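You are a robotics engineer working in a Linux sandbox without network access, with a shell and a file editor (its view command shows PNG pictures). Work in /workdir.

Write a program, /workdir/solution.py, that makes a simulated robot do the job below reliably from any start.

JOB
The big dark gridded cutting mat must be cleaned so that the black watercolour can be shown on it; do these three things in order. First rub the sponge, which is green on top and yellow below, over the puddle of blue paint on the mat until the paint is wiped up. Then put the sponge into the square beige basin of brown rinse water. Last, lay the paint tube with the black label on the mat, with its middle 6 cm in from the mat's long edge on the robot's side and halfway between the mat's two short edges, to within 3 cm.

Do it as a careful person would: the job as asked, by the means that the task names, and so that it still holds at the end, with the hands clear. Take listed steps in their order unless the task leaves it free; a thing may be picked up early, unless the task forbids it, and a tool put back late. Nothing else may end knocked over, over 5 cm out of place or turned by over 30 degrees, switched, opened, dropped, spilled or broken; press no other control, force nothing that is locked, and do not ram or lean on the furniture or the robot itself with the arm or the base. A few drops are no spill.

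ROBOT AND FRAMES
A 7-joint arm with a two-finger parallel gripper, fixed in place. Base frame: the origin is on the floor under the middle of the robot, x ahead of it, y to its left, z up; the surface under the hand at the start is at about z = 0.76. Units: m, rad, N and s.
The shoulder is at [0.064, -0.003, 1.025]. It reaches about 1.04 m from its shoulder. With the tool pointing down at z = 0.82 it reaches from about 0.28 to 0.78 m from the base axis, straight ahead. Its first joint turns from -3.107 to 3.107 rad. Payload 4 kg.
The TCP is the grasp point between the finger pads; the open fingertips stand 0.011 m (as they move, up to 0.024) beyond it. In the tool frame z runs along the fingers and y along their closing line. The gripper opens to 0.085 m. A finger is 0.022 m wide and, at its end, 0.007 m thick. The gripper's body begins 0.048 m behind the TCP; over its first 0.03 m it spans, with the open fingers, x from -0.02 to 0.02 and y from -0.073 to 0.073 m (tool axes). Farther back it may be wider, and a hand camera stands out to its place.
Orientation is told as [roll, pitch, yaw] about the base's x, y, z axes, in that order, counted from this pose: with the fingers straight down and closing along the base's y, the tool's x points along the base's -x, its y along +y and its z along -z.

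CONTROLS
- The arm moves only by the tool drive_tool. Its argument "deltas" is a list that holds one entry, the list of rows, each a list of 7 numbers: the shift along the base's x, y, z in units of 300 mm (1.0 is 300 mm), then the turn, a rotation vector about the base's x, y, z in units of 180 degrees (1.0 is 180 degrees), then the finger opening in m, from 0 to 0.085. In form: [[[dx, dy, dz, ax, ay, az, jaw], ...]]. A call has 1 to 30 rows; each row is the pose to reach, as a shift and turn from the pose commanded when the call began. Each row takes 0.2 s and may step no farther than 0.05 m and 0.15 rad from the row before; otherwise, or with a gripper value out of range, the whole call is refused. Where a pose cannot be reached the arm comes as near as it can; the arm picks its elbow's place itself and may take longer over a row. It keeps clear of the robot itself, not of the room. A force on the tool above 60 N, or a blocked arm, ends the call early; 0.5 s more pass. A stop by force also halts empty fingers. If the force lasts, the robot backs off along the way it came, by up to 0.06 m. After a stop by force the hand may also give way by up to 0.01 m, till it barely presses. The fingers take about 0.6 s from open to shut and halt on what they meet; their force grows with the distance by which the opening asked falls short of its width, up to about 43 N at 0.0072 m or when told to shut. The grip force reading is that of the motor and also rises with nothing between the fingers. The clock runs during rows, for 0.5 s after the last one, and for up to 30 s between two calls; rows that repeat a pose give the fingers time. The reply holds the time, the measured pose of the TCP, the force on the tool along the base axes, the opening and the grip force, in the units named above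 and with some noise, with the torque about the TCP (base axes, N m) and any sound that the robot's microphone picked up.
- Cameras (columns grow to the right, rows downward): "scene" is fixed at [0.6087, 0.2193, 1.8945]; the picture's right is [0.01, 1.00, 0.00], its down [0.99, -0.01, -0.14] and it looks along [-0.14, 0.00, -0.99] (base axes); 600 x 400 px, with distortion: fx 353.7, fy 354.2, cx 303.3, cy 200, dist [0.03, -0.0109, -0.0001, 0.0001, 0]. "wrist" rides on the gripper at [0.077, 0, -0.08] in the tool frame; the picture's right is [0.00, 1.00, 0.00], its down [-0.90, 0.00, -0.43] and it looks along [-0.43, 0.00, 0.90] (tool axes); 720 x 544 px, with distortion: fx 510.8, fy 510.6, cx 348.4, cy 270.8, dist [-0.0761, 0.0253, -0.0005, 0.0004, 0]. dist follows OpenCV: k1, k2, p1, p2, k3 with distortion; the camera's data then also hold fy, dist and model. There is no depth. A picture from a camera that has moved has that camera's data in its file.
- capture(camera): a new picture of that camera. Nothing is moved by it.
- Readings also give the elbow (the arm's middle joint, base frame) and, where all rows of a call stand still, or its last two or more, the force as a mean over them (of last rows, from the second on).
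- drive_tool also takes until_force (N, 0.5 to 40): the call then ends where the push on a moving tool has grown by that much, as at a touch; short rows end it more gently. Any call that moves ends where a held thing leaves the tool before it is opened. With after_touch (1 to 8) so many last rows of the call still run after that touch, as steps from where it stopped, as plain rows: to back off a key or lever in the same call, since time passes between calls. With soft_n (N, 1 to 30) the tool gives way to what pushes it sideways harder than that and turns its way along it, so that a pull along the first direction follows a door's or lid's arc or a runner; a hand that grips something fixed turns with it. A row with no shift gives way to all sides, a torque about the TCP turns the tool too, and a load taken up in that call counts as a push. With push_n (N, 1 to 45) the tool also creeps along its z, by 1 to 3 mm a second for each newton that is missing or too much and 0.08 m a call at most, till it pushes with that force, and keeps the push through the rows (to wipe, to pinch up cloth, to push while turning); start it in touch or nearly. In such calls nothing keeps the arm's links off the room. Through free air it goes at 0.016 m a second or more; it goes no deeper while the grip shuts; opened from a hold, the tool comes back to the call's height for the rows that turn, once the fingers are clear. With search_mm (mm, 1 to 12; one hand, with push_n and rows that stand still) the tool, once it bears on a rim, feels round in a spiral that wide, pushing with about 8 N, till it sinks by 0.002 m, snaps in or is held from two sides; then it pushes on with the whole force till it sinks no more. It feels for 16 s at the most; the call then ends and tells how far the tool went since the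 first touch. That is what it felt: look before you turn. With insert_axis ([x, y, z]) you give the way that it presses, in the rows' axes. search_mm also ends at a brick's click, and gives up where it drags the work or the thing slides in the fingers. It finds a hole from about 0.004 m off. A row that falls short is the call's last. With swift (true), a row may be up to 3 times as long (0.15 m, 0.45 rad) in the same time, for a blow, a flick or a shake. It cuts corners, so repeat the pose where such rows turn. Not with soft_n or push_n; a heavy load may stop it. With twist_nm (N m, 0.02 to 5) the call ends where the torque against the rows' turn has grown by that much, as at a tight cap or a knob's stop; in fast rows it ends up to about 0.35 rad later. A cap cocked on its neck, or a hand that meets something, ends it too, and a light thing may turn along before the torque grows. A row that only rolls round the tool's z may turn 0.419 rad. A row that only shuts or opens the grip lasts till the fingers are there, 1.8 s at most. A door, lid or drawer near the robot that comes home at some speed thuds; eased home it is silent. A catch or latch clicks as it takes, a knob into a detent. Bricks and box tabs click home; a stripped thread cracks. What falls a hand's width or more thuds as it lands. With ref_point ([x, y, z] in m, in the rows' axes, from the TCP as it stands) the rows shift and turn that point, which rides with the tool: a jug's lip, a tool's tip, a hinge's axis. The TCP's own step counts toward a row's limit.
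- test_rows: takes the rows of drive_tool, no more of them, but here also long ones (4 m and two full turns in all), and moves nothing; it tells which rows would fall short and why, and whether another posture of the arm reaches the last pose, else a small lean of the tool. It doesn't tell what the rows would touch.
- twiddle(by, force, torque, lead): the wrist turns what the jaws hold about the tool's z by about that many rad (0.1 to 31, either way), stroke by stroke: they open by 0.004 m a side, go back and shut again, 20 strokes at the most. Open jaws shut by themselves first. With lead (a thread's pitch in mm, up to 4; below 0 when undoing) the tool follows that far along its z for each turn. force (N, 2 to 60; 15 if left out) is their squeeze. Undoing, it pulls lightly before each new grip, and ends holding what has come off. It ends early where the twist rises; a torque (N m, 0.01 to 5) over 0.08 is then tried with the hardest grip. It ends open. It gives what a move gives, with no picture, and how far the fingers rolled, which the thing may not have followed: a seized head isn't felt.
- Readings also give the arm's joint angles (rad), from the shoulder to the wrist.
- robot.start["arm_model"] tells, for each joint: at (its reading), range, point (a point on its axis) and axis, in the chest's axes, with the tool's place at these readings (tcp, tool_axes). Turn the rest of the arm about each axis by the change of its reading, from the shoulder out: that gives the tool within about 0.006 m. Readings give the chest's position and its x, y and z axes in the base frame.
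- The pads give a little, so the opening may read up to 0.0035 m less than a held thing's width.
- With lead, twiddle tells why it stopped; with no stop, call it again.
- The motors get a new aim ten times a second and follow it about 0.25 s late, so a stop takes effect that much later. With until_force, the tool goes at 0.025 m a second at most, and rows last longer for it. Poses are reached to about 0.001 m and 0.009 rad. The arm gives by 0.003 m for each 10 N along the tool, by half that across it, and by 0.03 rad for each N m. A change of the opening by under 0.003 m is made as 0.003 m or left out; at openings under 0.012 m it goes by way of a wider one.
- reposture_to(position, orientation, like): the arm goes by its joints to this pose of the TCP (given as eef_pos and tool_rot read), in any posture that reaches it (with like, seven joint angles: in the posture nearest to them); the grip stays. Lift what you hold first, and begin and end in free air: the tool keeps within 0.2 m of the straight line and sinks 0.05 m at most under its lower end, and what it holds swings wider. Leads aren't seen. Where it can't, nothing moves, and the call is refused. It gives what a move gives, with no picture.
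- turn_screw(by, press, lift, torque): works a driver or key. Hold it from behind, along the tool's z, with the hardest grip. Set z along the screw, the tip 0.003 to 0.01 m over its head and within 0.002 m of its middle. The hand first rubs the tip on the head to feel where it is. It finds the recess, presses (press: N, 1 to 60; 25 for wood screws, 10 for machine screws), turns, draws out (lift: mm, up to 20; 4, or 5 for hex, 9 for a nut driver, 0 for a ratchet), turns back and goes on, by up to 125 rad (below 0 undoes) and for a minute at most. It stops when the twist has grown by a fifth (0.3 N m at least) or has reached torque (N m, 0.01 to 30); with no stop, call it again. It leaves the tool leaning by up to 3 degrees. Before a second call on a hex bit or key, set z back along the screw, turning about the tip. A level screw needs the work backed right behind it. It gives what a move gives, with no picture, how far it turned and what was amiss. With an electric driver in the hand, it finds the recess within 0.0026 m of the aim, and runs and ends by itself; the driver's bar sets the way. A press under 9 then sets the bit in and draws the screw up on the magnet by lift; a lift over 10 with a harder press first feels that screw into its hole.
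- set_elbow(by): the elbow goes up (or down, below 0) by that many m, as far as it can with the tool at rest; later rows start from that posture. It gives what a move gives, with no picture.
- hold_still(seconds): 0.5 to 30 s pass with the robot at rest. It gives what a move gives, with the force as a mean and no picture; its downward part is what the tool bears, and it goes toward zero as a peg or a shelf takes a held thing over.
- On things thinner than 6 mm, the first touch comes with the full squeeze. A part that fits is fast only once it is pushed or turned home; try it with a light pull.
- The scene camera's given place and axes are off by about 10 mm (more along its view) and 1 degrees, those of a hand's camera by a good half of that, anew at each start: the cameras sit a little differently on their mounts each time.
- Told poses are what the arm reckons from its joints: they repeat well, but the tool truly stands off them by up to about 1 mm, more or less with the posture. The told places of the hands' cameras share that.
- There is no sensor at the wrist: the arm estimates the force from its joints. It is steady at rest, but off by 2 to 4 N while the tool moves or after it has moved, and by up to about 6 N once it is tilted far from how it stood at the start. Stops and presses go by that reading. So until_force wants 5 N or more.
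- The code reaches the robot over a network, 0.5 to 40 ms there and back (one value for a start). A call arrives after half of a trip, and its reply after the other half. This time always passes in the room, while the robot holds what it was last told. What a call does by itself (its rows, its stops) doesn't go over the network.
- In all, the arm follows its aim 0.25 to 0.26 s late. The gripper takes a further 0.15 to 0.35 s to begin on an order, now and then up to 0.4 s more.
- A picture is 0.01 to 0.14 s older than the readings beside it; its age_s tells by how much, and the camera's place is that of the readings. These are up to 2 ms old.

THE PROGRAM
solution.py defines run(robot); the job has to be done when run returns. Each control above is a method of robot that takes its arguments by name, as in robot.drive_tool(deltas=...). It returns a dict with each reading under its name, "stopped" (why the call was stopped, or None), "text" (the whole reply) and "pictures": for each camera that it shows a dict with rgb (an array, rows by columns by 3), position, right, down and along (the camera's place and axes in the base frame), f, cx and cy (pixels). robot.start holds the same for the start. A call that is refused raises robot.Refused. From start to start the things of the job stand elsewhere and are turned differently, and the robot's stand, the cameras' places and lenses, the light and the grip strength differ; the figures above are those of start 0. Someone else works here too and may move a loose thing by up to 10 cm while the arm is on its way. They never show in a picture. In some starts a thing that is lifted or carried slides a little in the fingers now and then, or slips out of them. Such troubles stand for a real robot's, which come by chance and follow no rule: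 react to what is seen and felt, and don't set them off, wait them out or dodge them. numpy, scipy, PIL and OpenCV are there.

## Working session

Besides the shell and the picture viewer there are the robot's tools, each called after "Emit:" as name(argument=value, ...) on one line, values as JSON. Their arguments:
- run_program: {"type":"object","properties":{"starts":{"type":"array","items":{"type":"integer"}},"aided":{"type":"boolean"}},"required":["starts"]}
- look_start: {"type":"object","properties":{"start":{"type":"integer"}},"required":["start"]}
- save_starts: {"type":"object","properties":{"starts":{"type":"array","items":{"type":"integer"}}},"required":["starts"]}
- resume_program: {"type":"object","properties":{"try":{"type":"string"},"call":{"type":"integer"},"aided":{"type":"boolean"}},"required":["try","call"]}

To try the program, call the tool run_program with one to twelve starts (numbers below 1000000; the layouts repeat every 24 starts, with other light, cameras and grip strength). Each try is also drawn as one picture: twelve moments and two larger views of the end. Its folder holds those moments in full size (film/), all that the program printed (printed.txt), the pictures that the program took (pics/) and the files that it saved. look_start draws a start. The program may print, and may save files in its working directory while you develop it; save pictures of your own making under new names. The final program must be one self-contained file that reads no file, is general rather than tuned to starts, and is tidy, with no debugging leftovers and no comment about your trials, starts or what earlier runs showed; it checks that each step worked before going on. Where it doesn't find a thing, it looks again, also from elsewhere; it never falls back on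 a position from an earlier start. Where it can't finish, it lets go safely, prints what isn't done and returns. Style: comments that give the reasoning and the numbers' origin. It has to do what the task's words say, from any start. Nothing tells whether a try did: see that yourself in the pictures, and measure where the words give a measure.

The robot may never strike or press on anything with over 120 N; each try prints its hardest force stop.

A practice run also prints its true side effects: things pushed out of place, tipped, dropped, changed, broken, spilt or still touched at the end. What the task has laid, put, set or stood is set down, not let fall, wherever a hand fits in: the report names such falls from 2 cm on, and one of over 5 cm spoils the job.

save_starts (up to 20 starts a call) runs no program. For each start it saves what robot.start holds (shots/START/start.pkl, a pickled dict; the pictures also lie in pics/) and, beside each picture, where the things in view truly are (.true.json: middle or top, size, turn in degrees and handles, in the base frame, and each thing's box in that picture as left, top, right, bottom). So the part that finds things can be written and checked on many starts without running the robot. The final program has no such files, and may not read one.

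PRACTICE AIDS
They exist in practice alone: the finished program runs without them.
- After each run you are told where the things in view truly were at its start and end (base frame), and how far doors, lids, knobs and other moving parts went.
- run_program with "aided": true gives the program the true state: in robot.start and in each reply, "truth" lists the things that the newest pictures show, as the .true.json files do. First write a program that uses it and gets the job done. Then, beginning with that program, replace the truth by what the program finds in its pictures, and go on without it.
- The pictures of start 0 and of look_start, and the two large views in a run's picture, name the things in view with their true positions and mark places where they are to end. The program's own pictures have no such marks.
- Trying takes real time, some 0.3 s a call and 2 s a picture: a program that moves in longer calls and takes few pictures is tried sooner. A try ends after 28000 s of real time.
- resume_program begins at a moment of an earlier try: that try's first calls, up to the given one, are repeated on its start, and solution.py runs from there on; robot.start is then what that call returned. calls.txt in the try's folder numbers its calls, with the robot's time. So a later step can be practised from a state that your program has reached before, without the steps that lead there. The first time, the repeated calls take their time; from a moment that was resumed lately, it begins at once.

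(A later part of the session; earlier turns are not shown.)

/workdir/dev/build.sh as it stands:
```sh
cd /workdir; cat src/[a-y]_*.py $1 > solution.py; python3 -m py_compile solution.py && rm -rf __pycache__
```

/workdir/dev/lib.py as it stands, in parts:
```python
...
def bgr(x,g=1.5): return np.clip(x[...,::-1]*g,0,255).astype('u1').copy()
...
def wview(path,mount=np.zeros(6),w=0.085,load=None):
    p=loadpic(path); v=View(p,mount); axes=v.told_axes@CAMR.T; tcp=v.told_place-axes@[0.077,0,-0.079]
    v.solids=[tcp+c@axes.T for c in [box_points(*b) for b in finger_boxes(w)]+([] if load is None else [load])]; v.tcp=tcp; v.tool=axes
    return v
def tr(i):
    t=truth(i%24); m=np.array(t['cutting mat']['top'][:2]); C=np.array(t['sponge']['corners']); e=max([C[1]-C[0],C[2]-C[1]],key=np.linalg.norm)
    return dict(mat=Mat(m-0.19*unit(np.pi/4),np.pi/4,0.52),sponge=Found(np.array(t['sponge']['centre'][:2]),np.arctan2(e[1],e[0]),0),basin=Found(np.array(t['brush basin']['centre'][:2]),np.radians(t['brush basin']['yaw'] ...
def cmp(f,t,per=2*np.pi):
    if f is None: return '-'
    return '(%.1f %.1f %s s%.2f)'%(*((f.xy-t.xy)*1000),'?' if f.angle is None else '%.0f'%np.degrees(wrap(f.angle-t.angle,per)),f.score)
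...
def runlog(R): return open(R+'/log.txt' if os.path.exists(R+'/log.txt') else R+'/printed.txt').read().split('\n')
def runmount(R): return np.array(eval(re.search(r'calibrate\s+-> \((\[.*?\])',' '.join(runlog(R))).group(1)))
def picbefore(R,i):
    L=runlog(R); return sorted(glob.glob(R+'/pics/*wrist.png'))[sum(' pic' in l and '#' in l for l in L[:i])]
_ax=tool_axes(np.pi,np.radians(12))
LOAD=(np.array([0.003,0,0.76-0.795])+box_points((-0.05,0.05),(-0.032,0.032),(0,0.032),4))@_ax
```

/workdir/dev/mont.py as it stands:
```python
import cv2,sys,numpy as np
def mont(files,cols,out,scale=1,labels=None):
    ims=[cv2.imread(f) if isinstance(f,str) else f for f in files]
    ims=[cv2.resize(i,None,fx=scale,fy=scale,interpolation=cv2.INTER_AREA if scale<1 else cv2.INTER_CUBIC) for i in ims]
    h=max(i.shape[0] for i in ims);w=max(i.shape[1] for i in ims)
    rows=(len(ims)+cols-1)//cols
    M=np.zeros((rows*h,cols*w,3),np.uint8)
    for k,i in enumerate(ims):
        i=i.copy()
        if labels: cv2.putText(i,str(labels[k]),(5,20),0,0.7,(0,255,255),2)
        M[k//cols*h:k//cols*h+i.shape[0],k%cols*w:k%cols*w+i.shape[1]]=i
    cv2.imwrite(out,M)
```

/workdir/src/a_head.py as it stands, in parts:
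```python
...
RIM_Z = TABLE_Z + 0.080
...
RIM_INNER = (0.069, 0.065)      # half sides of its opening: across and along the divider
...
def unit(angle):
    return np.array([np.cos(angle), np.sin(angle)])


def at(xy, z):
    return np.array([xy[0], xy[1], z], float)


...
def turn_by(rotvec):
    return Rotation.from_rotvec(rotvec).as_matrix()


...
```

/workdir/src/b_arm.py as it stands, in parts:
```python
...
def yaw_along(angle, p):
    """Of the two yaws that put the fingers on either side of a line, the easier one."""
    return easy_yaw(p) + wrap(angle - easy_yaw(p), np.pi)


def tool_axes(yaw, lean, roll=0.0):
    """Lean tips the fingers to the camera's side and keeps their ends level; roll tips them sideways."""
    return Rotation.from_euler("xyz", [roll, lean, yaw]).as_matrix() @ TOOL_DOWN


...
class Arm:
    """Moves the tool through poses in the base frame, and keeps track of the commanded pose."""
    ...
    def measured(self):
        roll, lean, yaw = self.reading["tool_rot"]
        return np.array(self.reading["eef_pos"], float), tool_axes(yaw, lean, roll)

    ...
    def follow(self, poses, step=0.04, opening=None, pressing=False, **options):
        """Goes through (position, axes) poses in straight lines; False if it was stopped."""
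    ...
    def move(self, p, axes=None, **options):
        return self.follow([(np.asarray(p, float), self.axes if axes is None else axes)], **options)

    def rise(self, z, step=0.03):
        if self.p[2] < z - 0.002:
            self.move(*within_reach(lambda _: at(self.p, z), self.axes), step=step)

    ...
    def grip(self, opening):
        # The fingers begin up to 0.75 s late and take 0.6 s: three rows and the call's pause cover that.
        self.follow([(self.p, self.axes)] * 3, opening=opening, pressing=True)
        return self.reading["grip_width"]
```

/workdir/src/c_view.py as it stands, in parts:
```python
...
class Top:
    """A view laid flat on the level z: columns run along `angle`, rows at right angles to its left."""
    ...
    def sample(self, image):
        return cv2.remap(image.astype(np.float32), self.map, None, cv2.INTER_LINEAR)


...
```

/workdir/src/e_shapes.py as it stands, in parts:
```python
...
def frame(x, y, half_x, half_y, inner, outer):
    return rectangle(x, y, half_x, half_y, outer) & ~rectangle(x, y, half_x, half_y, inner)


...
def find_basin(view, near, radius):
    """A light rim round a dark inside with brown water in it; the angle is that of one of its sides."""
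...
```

```bash
cd /workdir; ls runs/015_start13; for s in 13 26 24 ; do echo == $s; sed -n '/> rinse/,$p' runs/015_start$s/log.txt | grep find_basin | head -3 | cut -c1-150; done; echo; sed -n '/> rinse/,$p' runs/015_start34/log.txt | grep -v " pic$"| cut -c1-250 | head -30
```

```text
calls.txt
film
film.png
log.txt
pics
printed.txt
solution.py
== 13
  find_basin [0.5836, 0.1813] 0.1200 -> F(0.5803 0.1759 142 s1.06)  [1.5s]
  find_basin [0.5803, 0.1759] 0.1200 -> F(0.5756 0.1704 142 s0.92)  [1.1s]
  find_basin [0.5756, 0.1704] 0.1200 -> F(0.5910 0.1825 51 s0.81)  [1.3s]
== 26
  find_basin [0.7575, 0.0798] 0.1200 -> F(0.7473 0.0859 61 s1.08)  [1.0s]
  find_basin [0.7473, 0.0859] 0.1200 -> F(0.7642 0.0812 152 s0.94)  [1.1s]
  find_basin [0.7642, 0.0812] 0.1200 -> F(0.7514 0.0838 61 s1.14)  [1.3s]
== 24
  find_basin [0.4935, 0.1782] 0.1200 -> F(0.4894 0.1714 140 s1.17)  [1.2s]
  find_basin [0.4894, 0.1714] 0.1200 -> F(0.4854 0.1674 141 s0.97)  [1.1s]
  find_basin [0.4854, 0.1674] 0.1200 -> F(0.4991 0.1770 50 s0.90)  [1.3s]

> rinse 
  #38 drive(16) t81 [0.606, -0.0444, 0.9201] F[0.1, 0.2, 1.1] w0.0472/4.3 {sponge [0.608, -0.043, 0.895] 0.913 rel[-3, 0, 25]}
  find_basin [0.6506, -0.016] 0.1200 -> F(0.6465 -0.0194 123 s1.16)  [1.0s]
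  basin_stayed  -> False  [1.0s]
  #40 drive(1) t83 [0.6024, -0.0479, 0.9202] F[1.3, -0.1, 1.0] w0.0472/4.3 {sponge [0.605, -0.046, 0.895] 0.913 rel[-2, 0, 25]}
  find_basin [0.6465, -0.0194] 0.1200 -> F(0.6425 -0.0255 34 s0.95)  [1.3s]
  basin_stayed  -> False  [1.3s]
  #42 drive(1) t85 [0.5989, -0.0551, 0.9201] F[0.9, 0.7, 1.1] w0.0472/4.4 {sponge [0.602, -0.053, 0.895] 0.913 rel[-2, 0, 25]}
  find_basin [0.6425, -0.0255] 0.1200 -> F(0.6574 -0.0167 33 s0.94)  [1.2s]
  basin_stayed  -> False  [1.2s]
  #44 drive(1) t87 [0.6131, -0.046, 0.9203] F[-0.2, -0.6, 0.8] w0.0472/4.6 {sponge [0.615, -0.044, 0.895] 0.913 rel[-3, 0, 25]}
  find_basin [0.6574, -0.0167] 0.1200 -> F(0.6572 -0.0169 33 s0.96)  [1.0s]
  basin_stayed  -> True  [1.1s]
  release_pose  -> ([0.6646, -0.0335, 0.845], rly[0, 12, -147])  [0.0s]
  #46 drive(2) t89 [0.665, -0.0329, 0.9099] F[-1.5, -1.3, 0.6] w0.0472/4.5 {sponge [0.667, -0.031, 0.885] 0.903 rel[-2, 0, 25]}
  sponge_reach  -> 0.0510  [0.0s]
  holds_sponge  -> True  [0.0s]
  #48 drive(9) t92 [0.6642, -0.0335, 0.8448] F[0.6, -0.1, 2.0] w0.0472/4.8 {sponge [0.667, -0.032, 0.82] 0.837 rel[-2, 0, 25]}
  #49 drive(3) t94 [0.664, -0.0331, 0.8447] F[0.0, 0.5, 2.7] w0.0668/0.0 {sponge [0.667, -0.031, 0.782] 0.798}
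  #50 drive(6) t96 [0.6645, -0.033, 0.9103] F[0.7, 0.2, 0.2] w0.0672/0.1
  #51 drive(2) t96 [0.6303, -0.0351, 0.9756] F[2.2, -1.6, 1.5] w0.0672/0.1
  sponge_in_basin F(0.6574 -0.0167 123 s0.94) -> False  [0.0s]
  > pick sponge 
    #53 drive(3) t98 [0.6304, -0.0357, 0.9757] F[0.6, -1.2, 0.9] w0.0852/0.0
    #54 drive(14) t103 [0.2161, 0.2979, 0.9263] F[0.5, -1.5, 1.3] w0.0852/0.0
    find_sponge [0.2451, 0.2819] 0.0500 -> None  [0.4s]
    > seek sponge 
      #56 drive(12) t107 [0.2397, 0.2731, 1.0171] F[1.3, -0.5, 0.9] w0.0852/0.1
      find_sponge [0.2435, 0.2893] 0.2000 -> None  [0.7s]
      #58 drive(8) t110 [0.2477, 0.2784, 1.077] F[1.8, 0.4, 0.4] w0.0852/0.1
```

```bash
cd /workdir/dev; cat > t1.py <<'E'
from lib import *
ims=[];lab=[]
for s in [13]+list(range(24,35)):
    R=f'/workdir/runs/015_start{s}'; L=runlog(R); i=[k for k,l in enumerate(L) if 'find_basin' in l and '0.1200' in l][0]
    v=wview(picbefore(R,i),runmount(R),0.048,LOAD); t=tr(s)['basin']
    top=Top(v,t.xy,0.11,0.0006,RIM_Z,t.angle); im=bgr(top.sample(v.rgb),1.4); im[~top.seen]//=4
    for hx,hy in (RIM_INNER,(0.08,0.079)): im[frame(top.x,top.y,hx,hy,-0.0003,0.0003)&((np.indices(top.x.shape).sum(0)%6)<2)]=(0,0,255)
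    ims.append(im); lab.append('%d %s'%(s,cmp(find_basin(v,t.xy,0.12),t,np.pi/2)))
mont(ims,4,'m1.png',1,lab)
E
python3 t1.py
```

```text
(no output)
```

View /workdir/dev/m1.png

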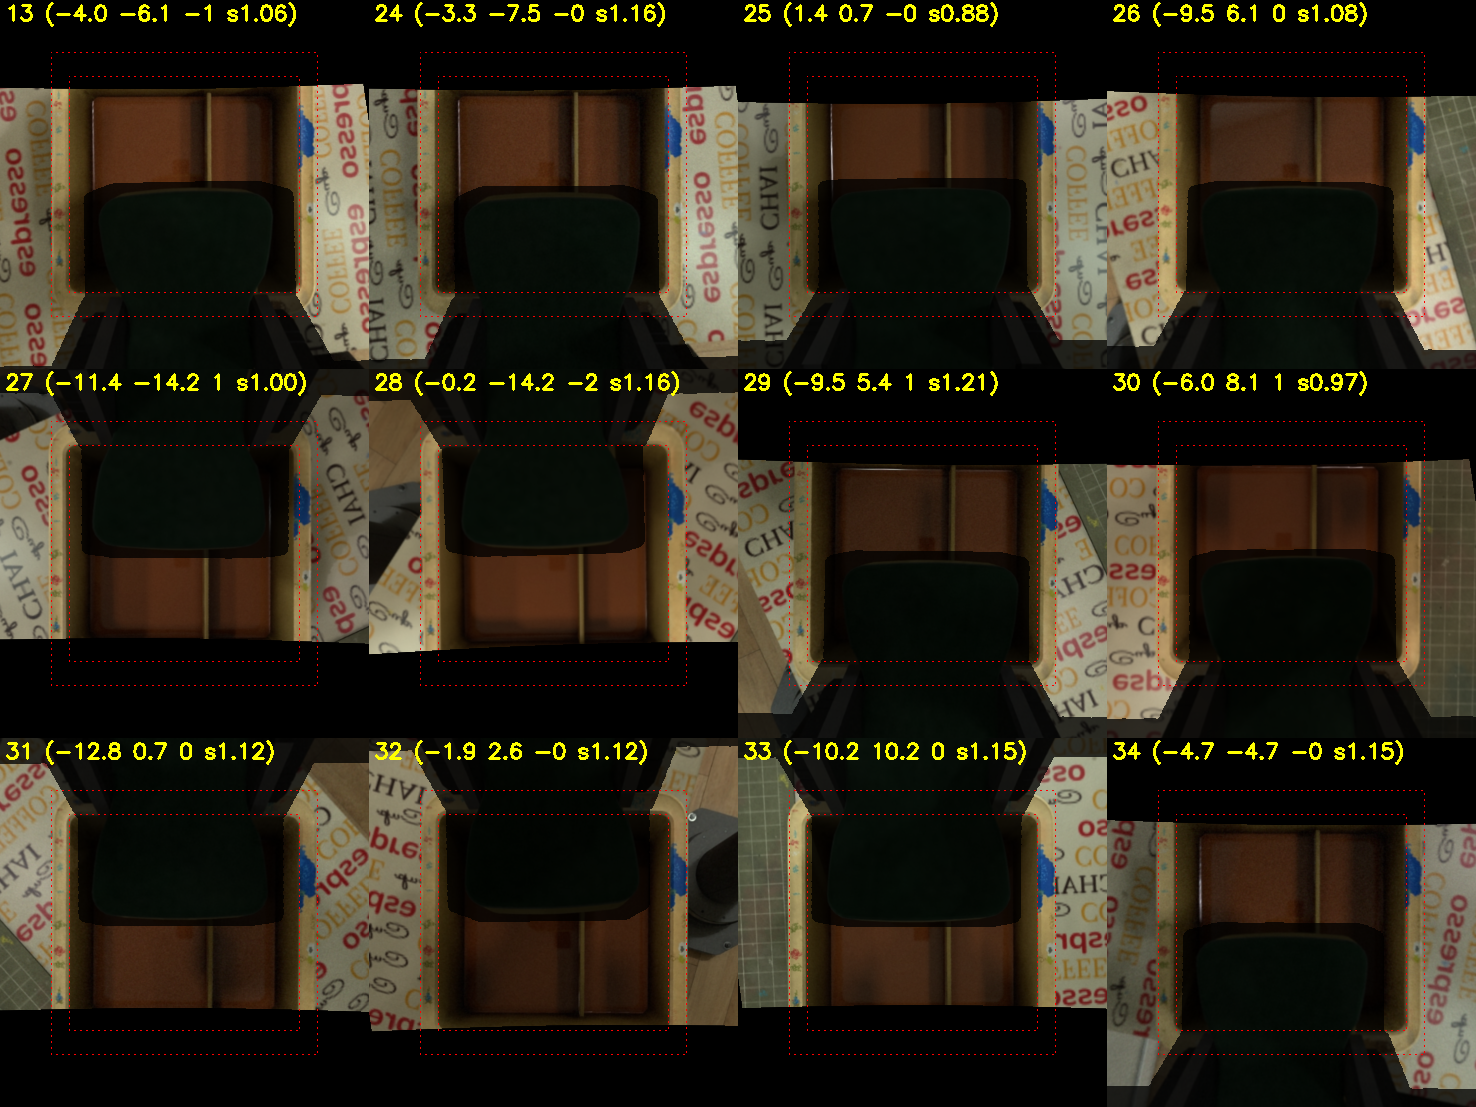

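```bash
cd /workdir/dev; python3 - <<'E'
from lib import *
ims=[]
for s in (34,25,32):
    R=f'/workdir/runs/015_start{s}'; L=runlog(R); i=[k for k,l in enumerate(L) if 'sponge_in_basin' in l][0]
    ims.append(np.clip(cv2.imread(picbefore(R,i))*1.5,0,255).astype('u1'))
    print(s,*[l[:200] for l in L[i-6:i+1]],sep='\n')
mont(ims,3,'m1.png',0.7)
E
tail -32 ../runs/015_start34/calls.txt | head -12
```

```text
34
  holds_sponge  -> True  [0.0s]
  #48 drive(9) t92 [0.6642, -0.0335, 0.8448] F[0.6, -0.1, 2.0] w0.0472/4.8 {sponge [0.667, -0.032, 0.82] 0.837 rel[-2, 0, 25]}
  #49 drive(3) t94 [0.664, -0.0331, 0.8447] F[0.0, 0.5, 2.7] w0.0668/0.0 {sponge [0.667, -0.031, 0.782] 0.798}
  #50 drive(6) t96 [0.6645, -0.033, 0.9103] F[0.7, 0.2, 0.2] w0.0672/0.1
  #51 drive(2) t96 [0.6303, -0.0351, 0.9756] F[2.2, -1.6, 1.5] w0.0672/0.1
  #52 pic
  sponge_in_basin F(0.6574 -0.0167 123 s0.94) -> False  [0.0s]
25
  holds_sponge  -> True  [0.0s]
  #42 drive(9) t86 [0.7152, 0.1314, 0.8449] F[0.7, 0.5, -0.5] w0.0481/4.3 {sponge [0.717, 0.134, 0.82] 0.838 rel[-2, 0, 25]}
  #43 drive(3) t88 [0.7152, 0.1314, 0.845] F[0.5, 0.5, -0.6] w0.0673/0.2 {sponge [0.716, 0.134, 0.8] 0.815 rel[-7, -1, 45]}
  #44 drive(6) t89 [0.7152, 0.1308, 0.9109] F[-0.5, 1.8, -0.4] w0.0673/0.0 {sponge [0.716, 0.134, 0.796] 0.812}
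  #45 drive(2) t90 [0.6818, 0.1208, 0.9767] F[-0.6, 1.2, -0.3] w0.0673/0.1
  #46 pic
  sponge_in_basin F(0.7041 0.1450 136 s0.95) -> True  [0.0s]
32
  holds_sponge  -> True  [0.0s]
  #42 drive(9) t90 [0.5192, 0.0715, 0.8448] F[-0.5, -1.5, 0.7] w0.0483/4.1 {sponge [0.521, 0.068, 0.82] 0.838 rel[-1, 0, 25]}
  #43 drive(3) t92 [0.5192, 0.0715, 0.8449] F[-0.8, -1.6, 0.8] w0.0672/0.0 {sponge [0.521, 0.07, 0.799] 0.815 rel[-7, -1, 45]}
  #44 drive(6) t93 [0.5188, 0.071, 0.9104] F[-0.2, 0.5, -2.0] w0.0672/0.0 {sponge [0.521, 0.07, 0.796] 0.812}
  #45 drive(2) t94 [0.4895, 0.09, 0.9758] F[0.8, 1.1, -1.6] w0.0672/0.2
  #46 pic
  sponge_in_basin F(0.5051 0.0603 -152 s1.02) -> True  [0.0s]
44 87.1 s drive_tool
45 87.1 s capture
46 89.1 s drive_tool
47 89.1 s capture
48 92.2 s drive_tool
49 93.7 s drive_tool
50 95.5 s drive_tool
51 96.4 s drive_tool
52 96.4 s capture
53 98.1 s drive_tool
54 103.0 s drive_tool
55 103.0 s capture
```

View /workdir/dev/m1.png

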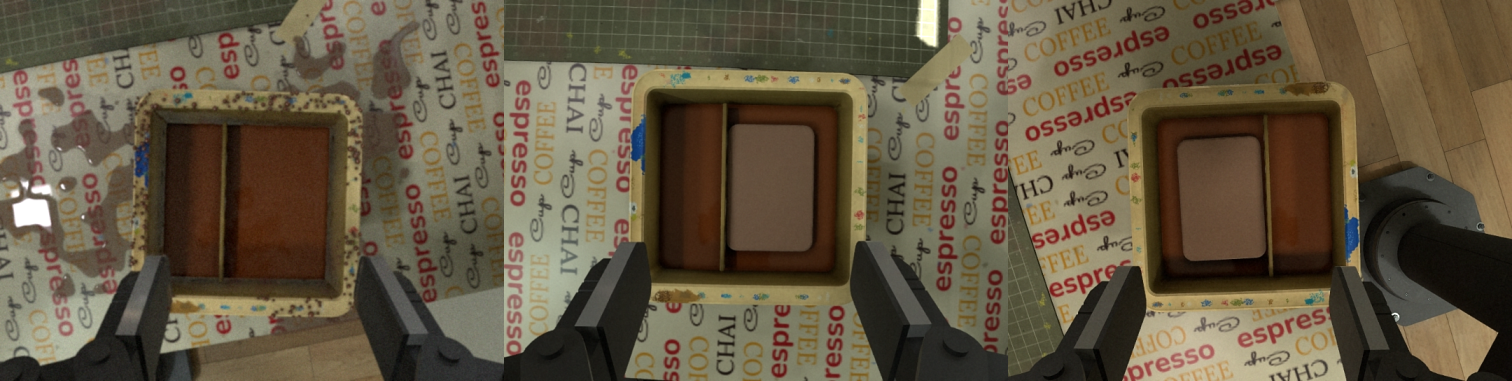

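```bash
cd /workdir; cat > dev/exp.sh <<'E'
# usage: exp.sh "off=..;z=..;opens=[..]"
cd /workdir
cat > /tmp/exp.py <<P

def run(robot):
    off=-0.018; along=0.0; z=0.845; opens=[0.067]; step=0.008; here=False; lean=12
    $1
    arm=Arm(robot); arm.opening=0.047
    def T(): return {t['name']:t for t in arm.reading['truth']}
    def show(tag):
        t=T(); print(tag, arm.reading['eef_pos'], arm.reading['ft_force'], arm.reading['grip_width'], 'sp', t['sponge']['centre'], 'basin', t['brush basin']['centre'], t['brush basin']['yaw'], t['brush basin']['tilt'], [l for l in arm.reading['text'].split('\\n') if 'ound' in l])
    arm.reading=robot.hold_still(seconds=0.5); arm.p,arm.axes=arm.measured()
    b=T()['brush basin']; a=np.radians(b['yaw']); sp=np.array(T()['sponge']['centre'][:2])-arm.p[:2]
    xy=np.array(b['centre'][:2])+off*unit(a)+along*unit(a+np.pi/2)-sp
    if here: xy=arm.p[:2]
    axes=tool_axes(yaw_along(a+np.pi/2,xy),np.radians(lean))
    arm.move(at(xy,0.9),axes)
    arm.move(at(xy,z),step=step); show('down')
    for w in opens:
        arm.grip(w); show('open')
    arm.rise(0.92,0.012); show('up')
P
sh dev/build.sh /tmp/exp.py
E
sh dev/exp.sh "pass"
```

```text
(no output)
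```

Emit:
resume_program(try="015_start34", call=46, aided=true)

```text
start 34: the program ran to its end; ended at 96 s after 5 calls; force stops 0; side effects: none; picture: runs/016_start34/film.png
truly, at the start (base frame, m): sponge middle [0.245, 0.283, 0.776]; brush basin middle [0.651, -0.015, 0.8], turned 123.0 degrees; black paint tube middle [0.316, 0.429, 0.764], turned -45.0 degrees; cutting mat top [0.601, 0.531, 0.762], turned -45.0 degrees; white paint tube middle [0.249, 0.507, 0.764], turned -25.0 degrees; tube cap middle [0.264, 0.54, 0.768], turned -25.0 degrees; tube cap middle [0.341, 0.455, 0.768], turned -45.0 degrees
truly, at the end (base frame, m): sponge middle [0.66, -0.031, 0.796]; brush basin middle [0.651, -0.015, 0.8], turned 123.0 degrees; black paint tube middle [0.316, 0.429, 0.764], turned -45.0 degrees; cutting mat top [0.601, 0.531, 0.762], turned -45.0 degrees; empty half pan middle [0.87, 0.113, 0.767], turned -63.0 degrees; watercolour set lid middle [0.82, 0.219, 0.779], turned to -0.0 degrees (shut 0.0, open 184.0); pocket watercolour set middle [0.82, 0.22, 0.768], turned -41.0 degrees; empty half pan middle [0.905, 0.149, 0.767], turned -33.0 degrees; blue paint tube middle [0.97, 0.027, 0.764], turned -51.0 degrees; red paint tube middle [0.999, -0.018, 0.764], turned -42.0 degrees; yellow paint tube middle [1.044, -0.046, 0.764], turned -54.0 degrees
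truly, parts that move: watercolour set lid turns from 0 (shut) to 184 (open) degrees: -0 at the start, -0 to -0 on the way, -0 at the end
down [0.6586, -0.032, 0.8447] [0.1, -1.1, 2.2] 0.0472 sp [0.661, -0.03, 0.82] basin [0.651, -0.015, 0.8] 123.0 0 []
open [0.6586, -0.032, 0.8447] [-0.1, -1.2, 2.3] 0.0672 sp [0.66, -0.031, 0.799] basin [0.651, -0.015, 0.8] 123.0 0 []
up [0.6581, -0.0321, 0.9203] [1.2, -0.1, 0.2] 0.0672 sp [0.66, -0.031, 0.796] basin [0.651, -0.015, 0.8] 123.0 0 []
```

```bash
cd /workdir; sh dev/exp.sh "here=True; opens=[0.051,0.055,0.059,0.063,0.067,0.071,0.075]"
```

```text
(no output)
```

Emit:
resume_program(try="015_start34", call=46, aided=true)

```text
start 34: the program ran to its end; ended at 104 s after 11 calls; force stops 0; side effects: none; picture: runs/017_start34/film.png
truly, at the start (base frame, m): sponge middle [0.245, 0.283, 0.776]; brush basin middle [0.651, -0.015, 0.8], turned 123.0 degrees; black paint tube middle [0.316, 0.429, 0.764], turned -45.0 degrees; cutting mat top [0.601, 0.531, 0.762], turned -45.0 degrees; white paint tube middle [0.249, 0.507, 0.764], turned -25.0 degrees; tube cap middle [0.264, 0.54, 0.768], turned -25.0 degrees; tube cap middle [0.341, 0.455, 0.768], turned -45.0 degrees
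truly, at the end (base frame, m): sponge middle [0.665, -0.033, 0.782]; brush basin middle [0.653, -0.02, 0.8], turned 123.0 degrees; black paint tube middle [0.316, 0.429, 0.764], turned -45.0 degrees; cutting mat top [0.601, 0.531, 0.762], turned -45.0 degrees; empty half pan middle [0.87, 0.113, 0.767], turned -63.0 degrees; watercolour set lid middle [0.82, 0.219, 0.779], turned to -0.0 degrees (shut 0.0, open 184.0); pocket watercolour set middle [0.82, 0.22, 0.768], turned -41.0 degrees; empty half pan middle [0.905, 0.149, 0.767], turned -33.0 degrees; blue paint tube middle [0.97, 0.027, 0.764], turned -51.0 degrees; red paint tube middle [0.999, -0.018, 0.764], turned -42.0 degrees; yellow paint tube middle [1.044, -0.046, 0.764], turned -54.0 degrees
truly, parts that move: watercolour set lid turns from 0 (shut) to 184 (open) degrees: -0 at the start, -0 to -0 on the way, -0 at the end
down [0.6647, -0.0332, 0.8451] [0.3, -2.0, 2.1] 0.0472 sp [0.667, -0.032, 0.82] basin [0.651, -0.015, 0.8] 123.0 0 []
open [0.6647, -0.0332, 0.845] [0.3, -1.9, 2.1] 0.052 sp [0.667, -0.032, 0.822] basin [0.651, -0.015, 0.8] 123.0 0 []
open [0.6647, -0.0332, 0.845] [0.3, -1.7, 2.3] 0.0556 sp [0.667, -0.032, 0.823] basin [0.651, -0.015, 0.8] 123.0 0 []
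open [0.6647, -0.0332, 0.845] [0.5, -1.8, 2.2] 0.06 sp [0.667, -0.032, 0.824] basin [0.651, -0.015, 0.8] 123.0 0 []
open [0.6647, -0.0332, 0.8449] [0.7, -1.9, 2.1] 0.0632 sp [0.667, -0.032, 0.825] basin [0.651, -0.015, 0.8] 123.0 0 []
open [0.6646, -0.0329, 0.8448] [0.0, 0.3, 2.3] 0.0668 sp [0.665, -0.03, 0.798] basin [0.651, -0.016, 0.8] 123.0 0 []
open [0.6643, -0.0326, 0.8448] [-0.3, -0.1, 1.4] 0.0708 sp [0.665, -0.032, 0.796] basin [0.652, -0.017, 0.8] 123.0 0 []
open [0.6643, -0.0333, 0.8448] [0.0, 1.1, 3.0] 0.0756 sp [0.665, -0.033, 0.782] basin [0.653, -0.02, 0.8] 123.0 0 []
up [0.6642, -0.0334, 0.9208] [2.0, -1.7, -1.0] 0.0756 sp [0.665, -0.033, 0.782] basin [0.653, -0.02, 0.8] 123.0 0 []
```

```bash
cd /workdir; python3 - <<'E'
s=open('dev/exp.sh').read()
s=s.replace("lean=12\n","lean=12; roll=0\n").replace("    arm.move(at(xy,0.9),axes)","    R=turn_by(np.radians(roll)*at(unit(a+np.pi/2),0)); axes=R@axes; xy=xy-(R@[0,0,-0.025])[:2]\n    arm.move(at(xy,0.9),axes)")
open('dev/exp.sh','w').write(s)
E
sh dev/exp.sh "z=0.862; opens=[0.07]"
```

```text
(no output)
```

Emit:
resume_program(try="015_start34", call=46, aided=true)

```text
start 34: the program ran to its end; ended at 95 s after 5 calls; force stops 0; side effects: none; picture: runs/018_start34/film.png
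truly, at the start (base frame, m): sponge middle [0.245, 0.283, 0.776]; brush basin middle [0.651, -0.015, 0.8], turned 123.0 degrees; black paint tube middle [0.316, 0.429, 0.764], turned -45.0 degrees; cutting mat top [0.601, 0.531, 0.762], turned -45.0 degrees; white paint tube middle [0.249, 0.507, 0.764], turned -25.0 degrees; tube cap middle [0.264, 0.54, 0.768], turned -25.0 degrees; tube cap middle [0.341, 0.455, 0.768], turned -45.0 degrees
truly, at the end (base frame, m): sponge middle [0.66, -0.031, 0.796]; brush basin middle [0.651, -0.015, 0.8], turned 123.0 degrees; black paint tube middle [0.316, 0.429, 0.764], turned -45.0 degrees; cutting mat top [0.601, 0.531, 0.762], turned -45.0 degrees; empty half pan middle [0.87, 0.113, 0.767], turned -63.0 degrees; watercolour set lid middle [0.82, 0.219, 0.779], turned to -0.0 degrees (shut 0.0, open 184.0); pocket watercolour set middle [0.82, 0.22, 0.768], turned -41.0 degrees; empty half pan middle [0.905, 0.149, 0.767], turned -33.0 degrees; blue paint tube middle [0.97, 0.027, 0.764], turned -51.0 degrees; red paint tube middle [0.999, -0.018, 0.764], turned -42.0 degrees; yellow paint tube middle [1.044, -0.046, 0.764], turned -54.0 degrees
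truly, parts that move: watercolour set lid turns from 0 (shut) to 184 (open) degrees: -0 at the start, -0 to -0 on the way, -0 at the end
down [0.6584, -0.0323, 0.8614] [0.8, -0.8, 2.4] 0.0472 sp [0.661, -0.031, 0.836] basin [0.651, -0.015, 0.8] 123.0 0 []
open [0.6583, -0.0323, 0.8614] [0.8, -0.7, 2.4] 0.07 sp [0.66, -0.031, 0.799] basin [0.651, -0.015, 0.8] 123.0 0 []
up [0.6584, -0.032, 0.9204] [1.1, 0.3, 0.8] 0.07 sp [0.66, -0.031, 0.796] basin [0.651, -0.015, 0.8] 123.0 0 []
```

```bash
cd /workdir; sh dev/exp.sh "z=0.850; roll=10; off=-0.024; opens=[0.06,0.064,0.068,0.072]"
```

```text
(no output)
```

Emit:
resume_program(try="015_start34", call=46, aided=true)

```text
start 34: the program ran to its end; ended at 99 s after 8 calls; force stops 0; side effects: none; picture: runs/019_start34/film.png
truly, at the start (base frame, m): sponge middle [0.245, 0.283, 0.776]; brush basin middle [0.651, -0.015, 0.8], turned 123.0 degrees; black paint tube middle [0.316, 0.429, 0.764], turned -45.0 degrees; cutting mat top [0.601, 0.531, 0.762], turned -45.0 degrees; white paint tube middle [0.249, 0.507, 0.764], turned -25.0 degrees; tube cap middle [0.264, 0.54, 0.768], turned -25.0 degrees; tube cap middle [0.341, 0.455, 0.768], turned -45.0 degrees
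truly, at the end (base frame, m): sponge middle [0.664, -0.038, 0.794]; brush basin middle [0.651, -0.015, 0.8], turned 123.0 degrees; black paint tube middle [0.316, 0.429, 0.764], turned -45.0 degrees; cutting mat top [0.601, 0.531, 0.762], turned -45.0 degrees; empty half pan middle [0.87, 0.113, 0.767], turned -63.0 degrees; watercolour set lid middle [0.82, 0.219, 0.779], turned to -0.0 degrees (shut 0.0, open 184.0); pocket watercolour set middle [0.82, 0.22, 0.768], turned -41.0 degrees; empty half pan middle [0.905, 0.149, 0.767], turned -33.0 degrees; blue paint tube middle [0.97, 0.027, 0.764], turned -51.0 degrees; red paint tube middle [0.999, -0.018, 0.764], turned -42.0 degrees; yellow paint tube middle [1.044, -0.046, 0.764], turned -54.0 degrees
truly, parts that move: watercolour set lid turns from 0 (shut) to 184 (open) degrees: -0 at the start, -0 to -0 on the way, -0 at the end
down [0.6596, -0.0333, 0.85] [0.9, -1.0, 1.5] 0.0472 sp [0.665, -0.035, 0.825] basin [0.651, -0.015, 0.8] 123.0 0 []
open [0.6596, -0.0334, 0.85] [0.8, -1.2, 1.8] 0.0604 sp [0.664, -0.035, 0.827] basin [0.651, -0.015, 0.8] 123.0 0 []
open [0.6596, -0.0334, 0.85] [0.7, -1.4, 1.8] 0.0644 sp [0.664, -0.038, 0.801] basin [0.651, -0.015, 0.8] 123.0 0 []
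open [0.6596, -0.0334, 0.85] [0.8, -1.5, 1.8] 0.0684 sp [0.664, -0.038, 0.798] basin [0.651, -0.015, 0.8] 123.0 0 []
open [0.6596, -0.0334, 0.85] [1.0, -1.2, 1.7] 0.0724 sp [0.664, -0.038, 0.796] basin [0.651, -0.015, 0.8] 123.0 0 []
up [0.6591, -0.0337, 0.9201] [0.7, -1.3, 0.9] 0.0724 sp [0.664, -0.038, 0.794] basin [0.651, -0.015, 0.8] 123.0 0 []
```

```bash
cd /workdir; sh dev/exp.sh "z=0.850; roll=10; off=-0.011; opens=[0.06,0.064,0.068,0.072]"
```

```text
(no output)
```

Emit:
resume_program(try="015_start34", call=46, aided=true)

```text
start 34: the program ran to its end; ended at 100 s after 8 calls; force stops 0; side effects: sponge is still touched; picture: runs/020_start34/film.png
truly, at the start (base frame, m): sponge middle [0.245, 0.283, 0.776]; brush basin middle [0.651, -0.015, 0.8], turned 123.0 degrees; black paint tube middle [0.316, 0.429, 0.764], turned -45.0 degrees; cutting mat top [0.601, 0.531, 0.762], turned -45.0 degrees; white paint tube middle [0.249, 0.507, 0.764], turned -25.0 degrees; tube cap middle [0.264, 0.54, 0.768], turned -25.0 degrees; tube cap middle [0.341, 0.455, 0.768], turned -45.0 degrees
truly, at the end (base frame, m): sponge middle [0.661, -0.032, 0.89]; brush basin middle [0.651, -0.015, 0.8], turned 123.0 degrees; black paint tube middle [0.316, 0.429, 0.764], turned -45.0 degrees; cutting mat top [0.601, 0.531, 0.762], turned -45.0 degrees; empty half pan middle [0.87, 0.113, 0.767], turned -63.0 degrees; watercolour set lid middle [0.82, 0.219, 0.779], turned to -0.0 degrees (shut 0.0, open 184.0); pocket watercolour set middle [0.82, 0.22, 0.768], turned -41.0 degrees; empty half pan middle [0.905, 0.149, 0.767], turned -33.0 degrees; blue paint tube middle [0.97, 0.027, 0.764], turned -51.0 degrees;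 red paint tube middle [0.999, -0.018, 0.764], turned -42.0 degrees; yellow paint tube middle [1.044, -0.046, 0.764], turned -54.0 degrees
truly, parts that move: watercolour set lid turns from 0 (shut) to 184 (open) degrees: -0 at the start, -0 to -0 on the way, -0 at the end
down [0.6527, -0.0233, 0.8517] [1.9, -1.2, 5.1] 0.0472 sp [0.658, -0.025, 0.83] basin [0.651, -0.015, 0.8] 123.0 0 []
open [0.6526, -0.0233, 0.8503] [0.8, 0.0, 4.4] 0.0608 sp [0.657, -0.024, 0.834] basin [0.651, -0.015, 0.8] 123.0 0 []
open [0.6524, -0.0227, 0.8503] [0.7, 0.7, 3.4] 0.0648 sp [0.656, -0.024, 0.835] basin [0.651, -0.015, 0.8] 123.0 0 []
open [0.6524, -0.0228, 0.8502] [0.8, 0.5, 3.0] 0.068 sp [0.656, -0.024, 0.834] basin [0.651, -0.015, 0.8] 123.0 0 []
open [0.6524, -0.0227, 0.8502] [0.8, 0.6, 2.8] 0.0716 sp [0.657, -0.025, 0.832] basin [0.651, -0.015, 0.8] 123.0 0 []
up [0.6522, -0.0232, 0.9198] [1.0, -1.4, -0.5] 0.0716 sp [0.661, -0.032, 0.89] basin [0.651, -0.015, 0.8] 123.0 0 []
```

```bash
cd /workdir; python3 -c "
import cv2; im=cv2.imread('runs/020_start34/film.png'); cv2.imwrite('dev/m1.png',im[600:])"; sh dev/exp.sh "z=0.850; roll=10; off=-0.030; opens=[0.06,0.064,0.068,0.072]"
```

```text
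(no output)
```

View /workdir/dev/m1.png

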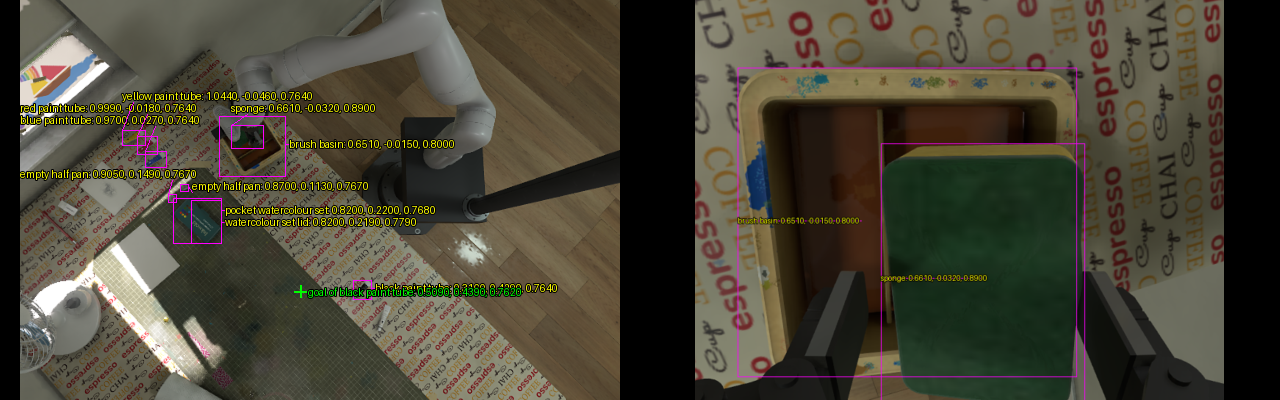

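Emit:
resume_program(try="015_start34", call=46, aided=true)

```text
start 34: the program ran to its end; ended at 100 s after 8 calls; force stops 0; side effects: none; picture: runs/021_start34/film.png
truly, at the start (base frame, m): sponge middle [0.245, 0.283, 0.776]; brush basin middle [0.651, -0.015, 0.8], turned 123.0 degrees; black paint tube middle [0.316, 0.429, 0.764], turned -45.0 degrees; cutting mat top [0.601, 0.531, 0.762], turned -45.0 degrees; white paint tube middle [0.249, 0.507, 0.764], turned -25.0 degrees; tube cap middle [0.264, 0.54, 0.768], turned -25.0 degrees; tube cap middle [0.341, 0.455, 0.768], turned -45.0 degrees
truly, at the end (base frame, m): sponge middle [0.668, -0.043, 0.794]; brush basin middle [0.651, -0.016, 0.8], turned 123.0 degrees; black paint tube middle [0.316, 0.429, 0.764], turned -45.0 degrees; cutting mat top [0.601, 0.531, 0.762], turned -45.0 degrees; empty half pan middle [0.87, 0.113, 0.767], turned -63.0 degrees; watercolour set lid middle [0.82, 0.219, 0.779], turned to -0.0 degrees (shut 0.0, open 184.0); pocket watercolour set middle [0.82, 0.22, 0.768], turned -41.0 degrees; empty half pan middle [0.905, 0.149, 0.767], turned -33.0 degrees; blue paint tube middle [0.97, 0.027, 0.764], turned -51.0 degrees; red paint tube middle [0.999, -0.018, 0.764], turned -42.0 degrees; yellow paint tube middle [1.044, -0.046, 0.764], turned -54.0 degrees
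truly, parts that move: watercolour set lid turns from 0 (shut) to 184 (open) degrees: -0 at the start, -0 to -0 on the way, -0 at the end
down [0.6629, -0.0386, 0.8496] [0.0, -0.3, 3.2] 0.0472 sp [0.668, -0.041, 0.825] basin [0.651, -0.015, 0.8] 123.0 0 []
open [0.6629, -0.0386, 0.8496] [-0.2, -0.5, 2.8] 0.0604 sp [0.667, -0.041, 0.827] basin [0.651, -0.015, 0.8] 123.0 0 []
open [0.6629, -0.0386, 0.8497] [0.0, -0.3, 3.1] 0.0644 sp [0.667, -0.043, 0.799] basin [0.651, -0.015, 0.8] 123.0 0 []
open [0.6628, -0.0382, 0.8497] [-0.7, 0.6, 1.9] 0.0684 sp [0.668, -0.043, 0.797] basin [0.651, -0.016, 0.8] 123.0 0 []
open [0.6626, -0.0391, 0.8497] [0.3, 0.9, 0.8] 0.0724 sp [0.668, -0.044, 0.794] basin [0.651, -0.016, 0.8] 123.0 0 []
up [0.6623, -0.0386, 0.9206] [-0.6, -2.1, -0.5] 0.0724 sp [0.668, -0.043, 0.794] basin [0.651, -0.016, 0.8] 123.0 0 []
```

```bash
cd /workdir; cat > /tmp/exp2.py <<'P'

def run(robot):
    arm=Arm(robot); arm.opening=0.072
    def T(): return {t['name']:t for t in arm.reading['truth']}
    def show(tag):
        t=T(); print(tag, arm.reading['eef_pos'], arm.reading['ft_force'], arm.reading['grip_width'], 'sp', t['sponge']['centre'], 'basin', t['brush basin']['centre'])
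    arm.reading=robot.hold_still(seconds=0.5); arm.p,arm.axes=arm.measured(); show('start')
    b=T()['brush basin']; a=np.radians(b['yaw']); c=np.array(b['centre'][:2])
    xy=c-0.014*unit(a)
    arm.move(at(xy,0.86),step=0.008); show('down')
    arm.grip(0.05); show('shut')
    arm.grip(0.072); show('open')
    for k in range(3):
        arm.follow([(at(xy,0.875),arm.axes),(at(xy,0.858),arm.axes)]*3,step=0.03); show('jiggle')
    arm.move(at(xy,0.86))
    for d in (0.01,0.02,0.03):
        arm.move(at(xy-d*unit(a),0.86),step=0.003); show('strip')
    arm.rise(0.92,0.012); show('up')
P
sh dev/build.sh /tmp/exp2.py; tail -3 runs/020_start34/calls.txt
```

```text
52 96.6 s drive_tool
53 98.1 s drive_tool
54 99.8 s drive_tool
```

Emit:
resume_program(try="020_start34", call=54, aided=true)

```text
start 34: the program ran to its end; ended at 118 s after 12 calls; force stops 0; side effects: none; picture: runs/022_start34/film.png
truly, at the start (base frame, m): sponge middle [0.245, 0.283, 0.776]; brush basin middle [0.651, -0.015, 0.8], turned 123.0 degrees; black paint tube middle [0.316, 0.429, 0.764], turned -45.0 degrees; cutting mat top [0.601, 0.531, 0.762], turned -45.0 degrees; white paint tube middle [0.249, 0.507, 0.764], turned -25.0 degrees; tube cap middle [0.264, 0.54, 0.768], turned -25.0 degrees; tube cap middle [0.341, 0.455, 0.768], turned -45.0 degrees
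truly, at the end (base frame, m): sponge middle [0.665, -0.045, 0.8]; brush basin middle [0.651, -0.015, 0.8], turned 123.0 degrees; black paint tube middle [0.316, 0.429, 0.764], turned -45.0 degrees; cutting mat top [0.601, 0.531, 0.762], turned -45.0 degrees; empty half pan middle [0.87, 0.113, 0.767], turned -63.0 degrees; watercolour set lid middle [0.82, 0.219, 0.779], turned to -0.0 degrees (shut 0.0, open 184.0); empty half pan middle [0.905, 0.149, 0.767], turned -33.0 degrees; pocket watercolour set middle [0.82, 0.22, 0.768], turned -41.0 degrees; blue paint tube middle [0.97, 0.027, 0.764], turned -51.0 degrees; red paint tube middle [0.999, -0.018, 0.764], turned -42.0 degrees; yellow paint tube middle [1.044, -0.046, 0.764], turned -54.0 degrees
truly, parts that move: watercolour set lid turns from 0 (shut) to 184 (open) degrees: -0 at the start, -0 to -0 on the way, -0 at the end
start [0.6523, -0.0228, 0.9196] [0.6, -1.7, -0.4] 0.0716 sp [0.661, -0.032, 0.889] basin [0.651, -0.015, 0.8]
down [0.6581, -0.0266, 0.8599] [0.8, -0.2, 2.3] 0.0716 sp [0.667, -0.035, 0.83] basin [0.651, -0.015, 0.8]
shut [0.6582, -0.027, 0.861] [0.3, -0.1, 0.8] 0.05 sp [0.662, -0.027, 0.825] basin [0.651, -0.015, 0.8]
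open [0.6582, -0.027, 0.8609] [0.4, 0.3, 0.6] 0.0716 sp [0.667, -0.035, 0.831] basin [0.651, -0.015, 0.8]
jiggle [0.6584, -0.0267, 0.8581] [1.0, -1.1, 0.4] 0.0716 sp [0.666, -0.036, 0.828] basin [0.651, -0.015, 0.8]
jiggle [0.6585, -0.0269, 0.8587] [1.8, -0.3, -0.1] 0.0716 sp [0.666, -0.036, 0.828] basin [0.651, -0.015, 0.8]
jiggle [0.6586, -0.0265, 0.8591] [1.0, -1.2, 0.9] 0.0716 sp [0.667, -0.033, 0.83] basin [0.651, -0.015, 0.8]
strip [0.6643, -0.035, 0.86] [0.2, -0.7, 0.8] 0.0716 sp [0.671, -0.042, 0.832] basin [0.651, -0.015, 0.8]
strip [0.6694, -0.0433, 0.8606] [-1.0, 1.7, 0.8] 0.0716 sp [0.673, -0.044, 0.845] basin [0.651, -0.015, 0.8]
strip [0.6749, -0.0515, 0.8605] [-1.4, 2.4, 0.6] 0.072 sp [0.675, -0.047, 0.851] basin [0.651, -0.015, 0.8]
up [0.6749, -0.0516, 0.9206] [0.8, 0.6, 0.8] 0.072 sp [0.665, -0.045, 0.799] basin [0.651, -0.015, 0.8]
```

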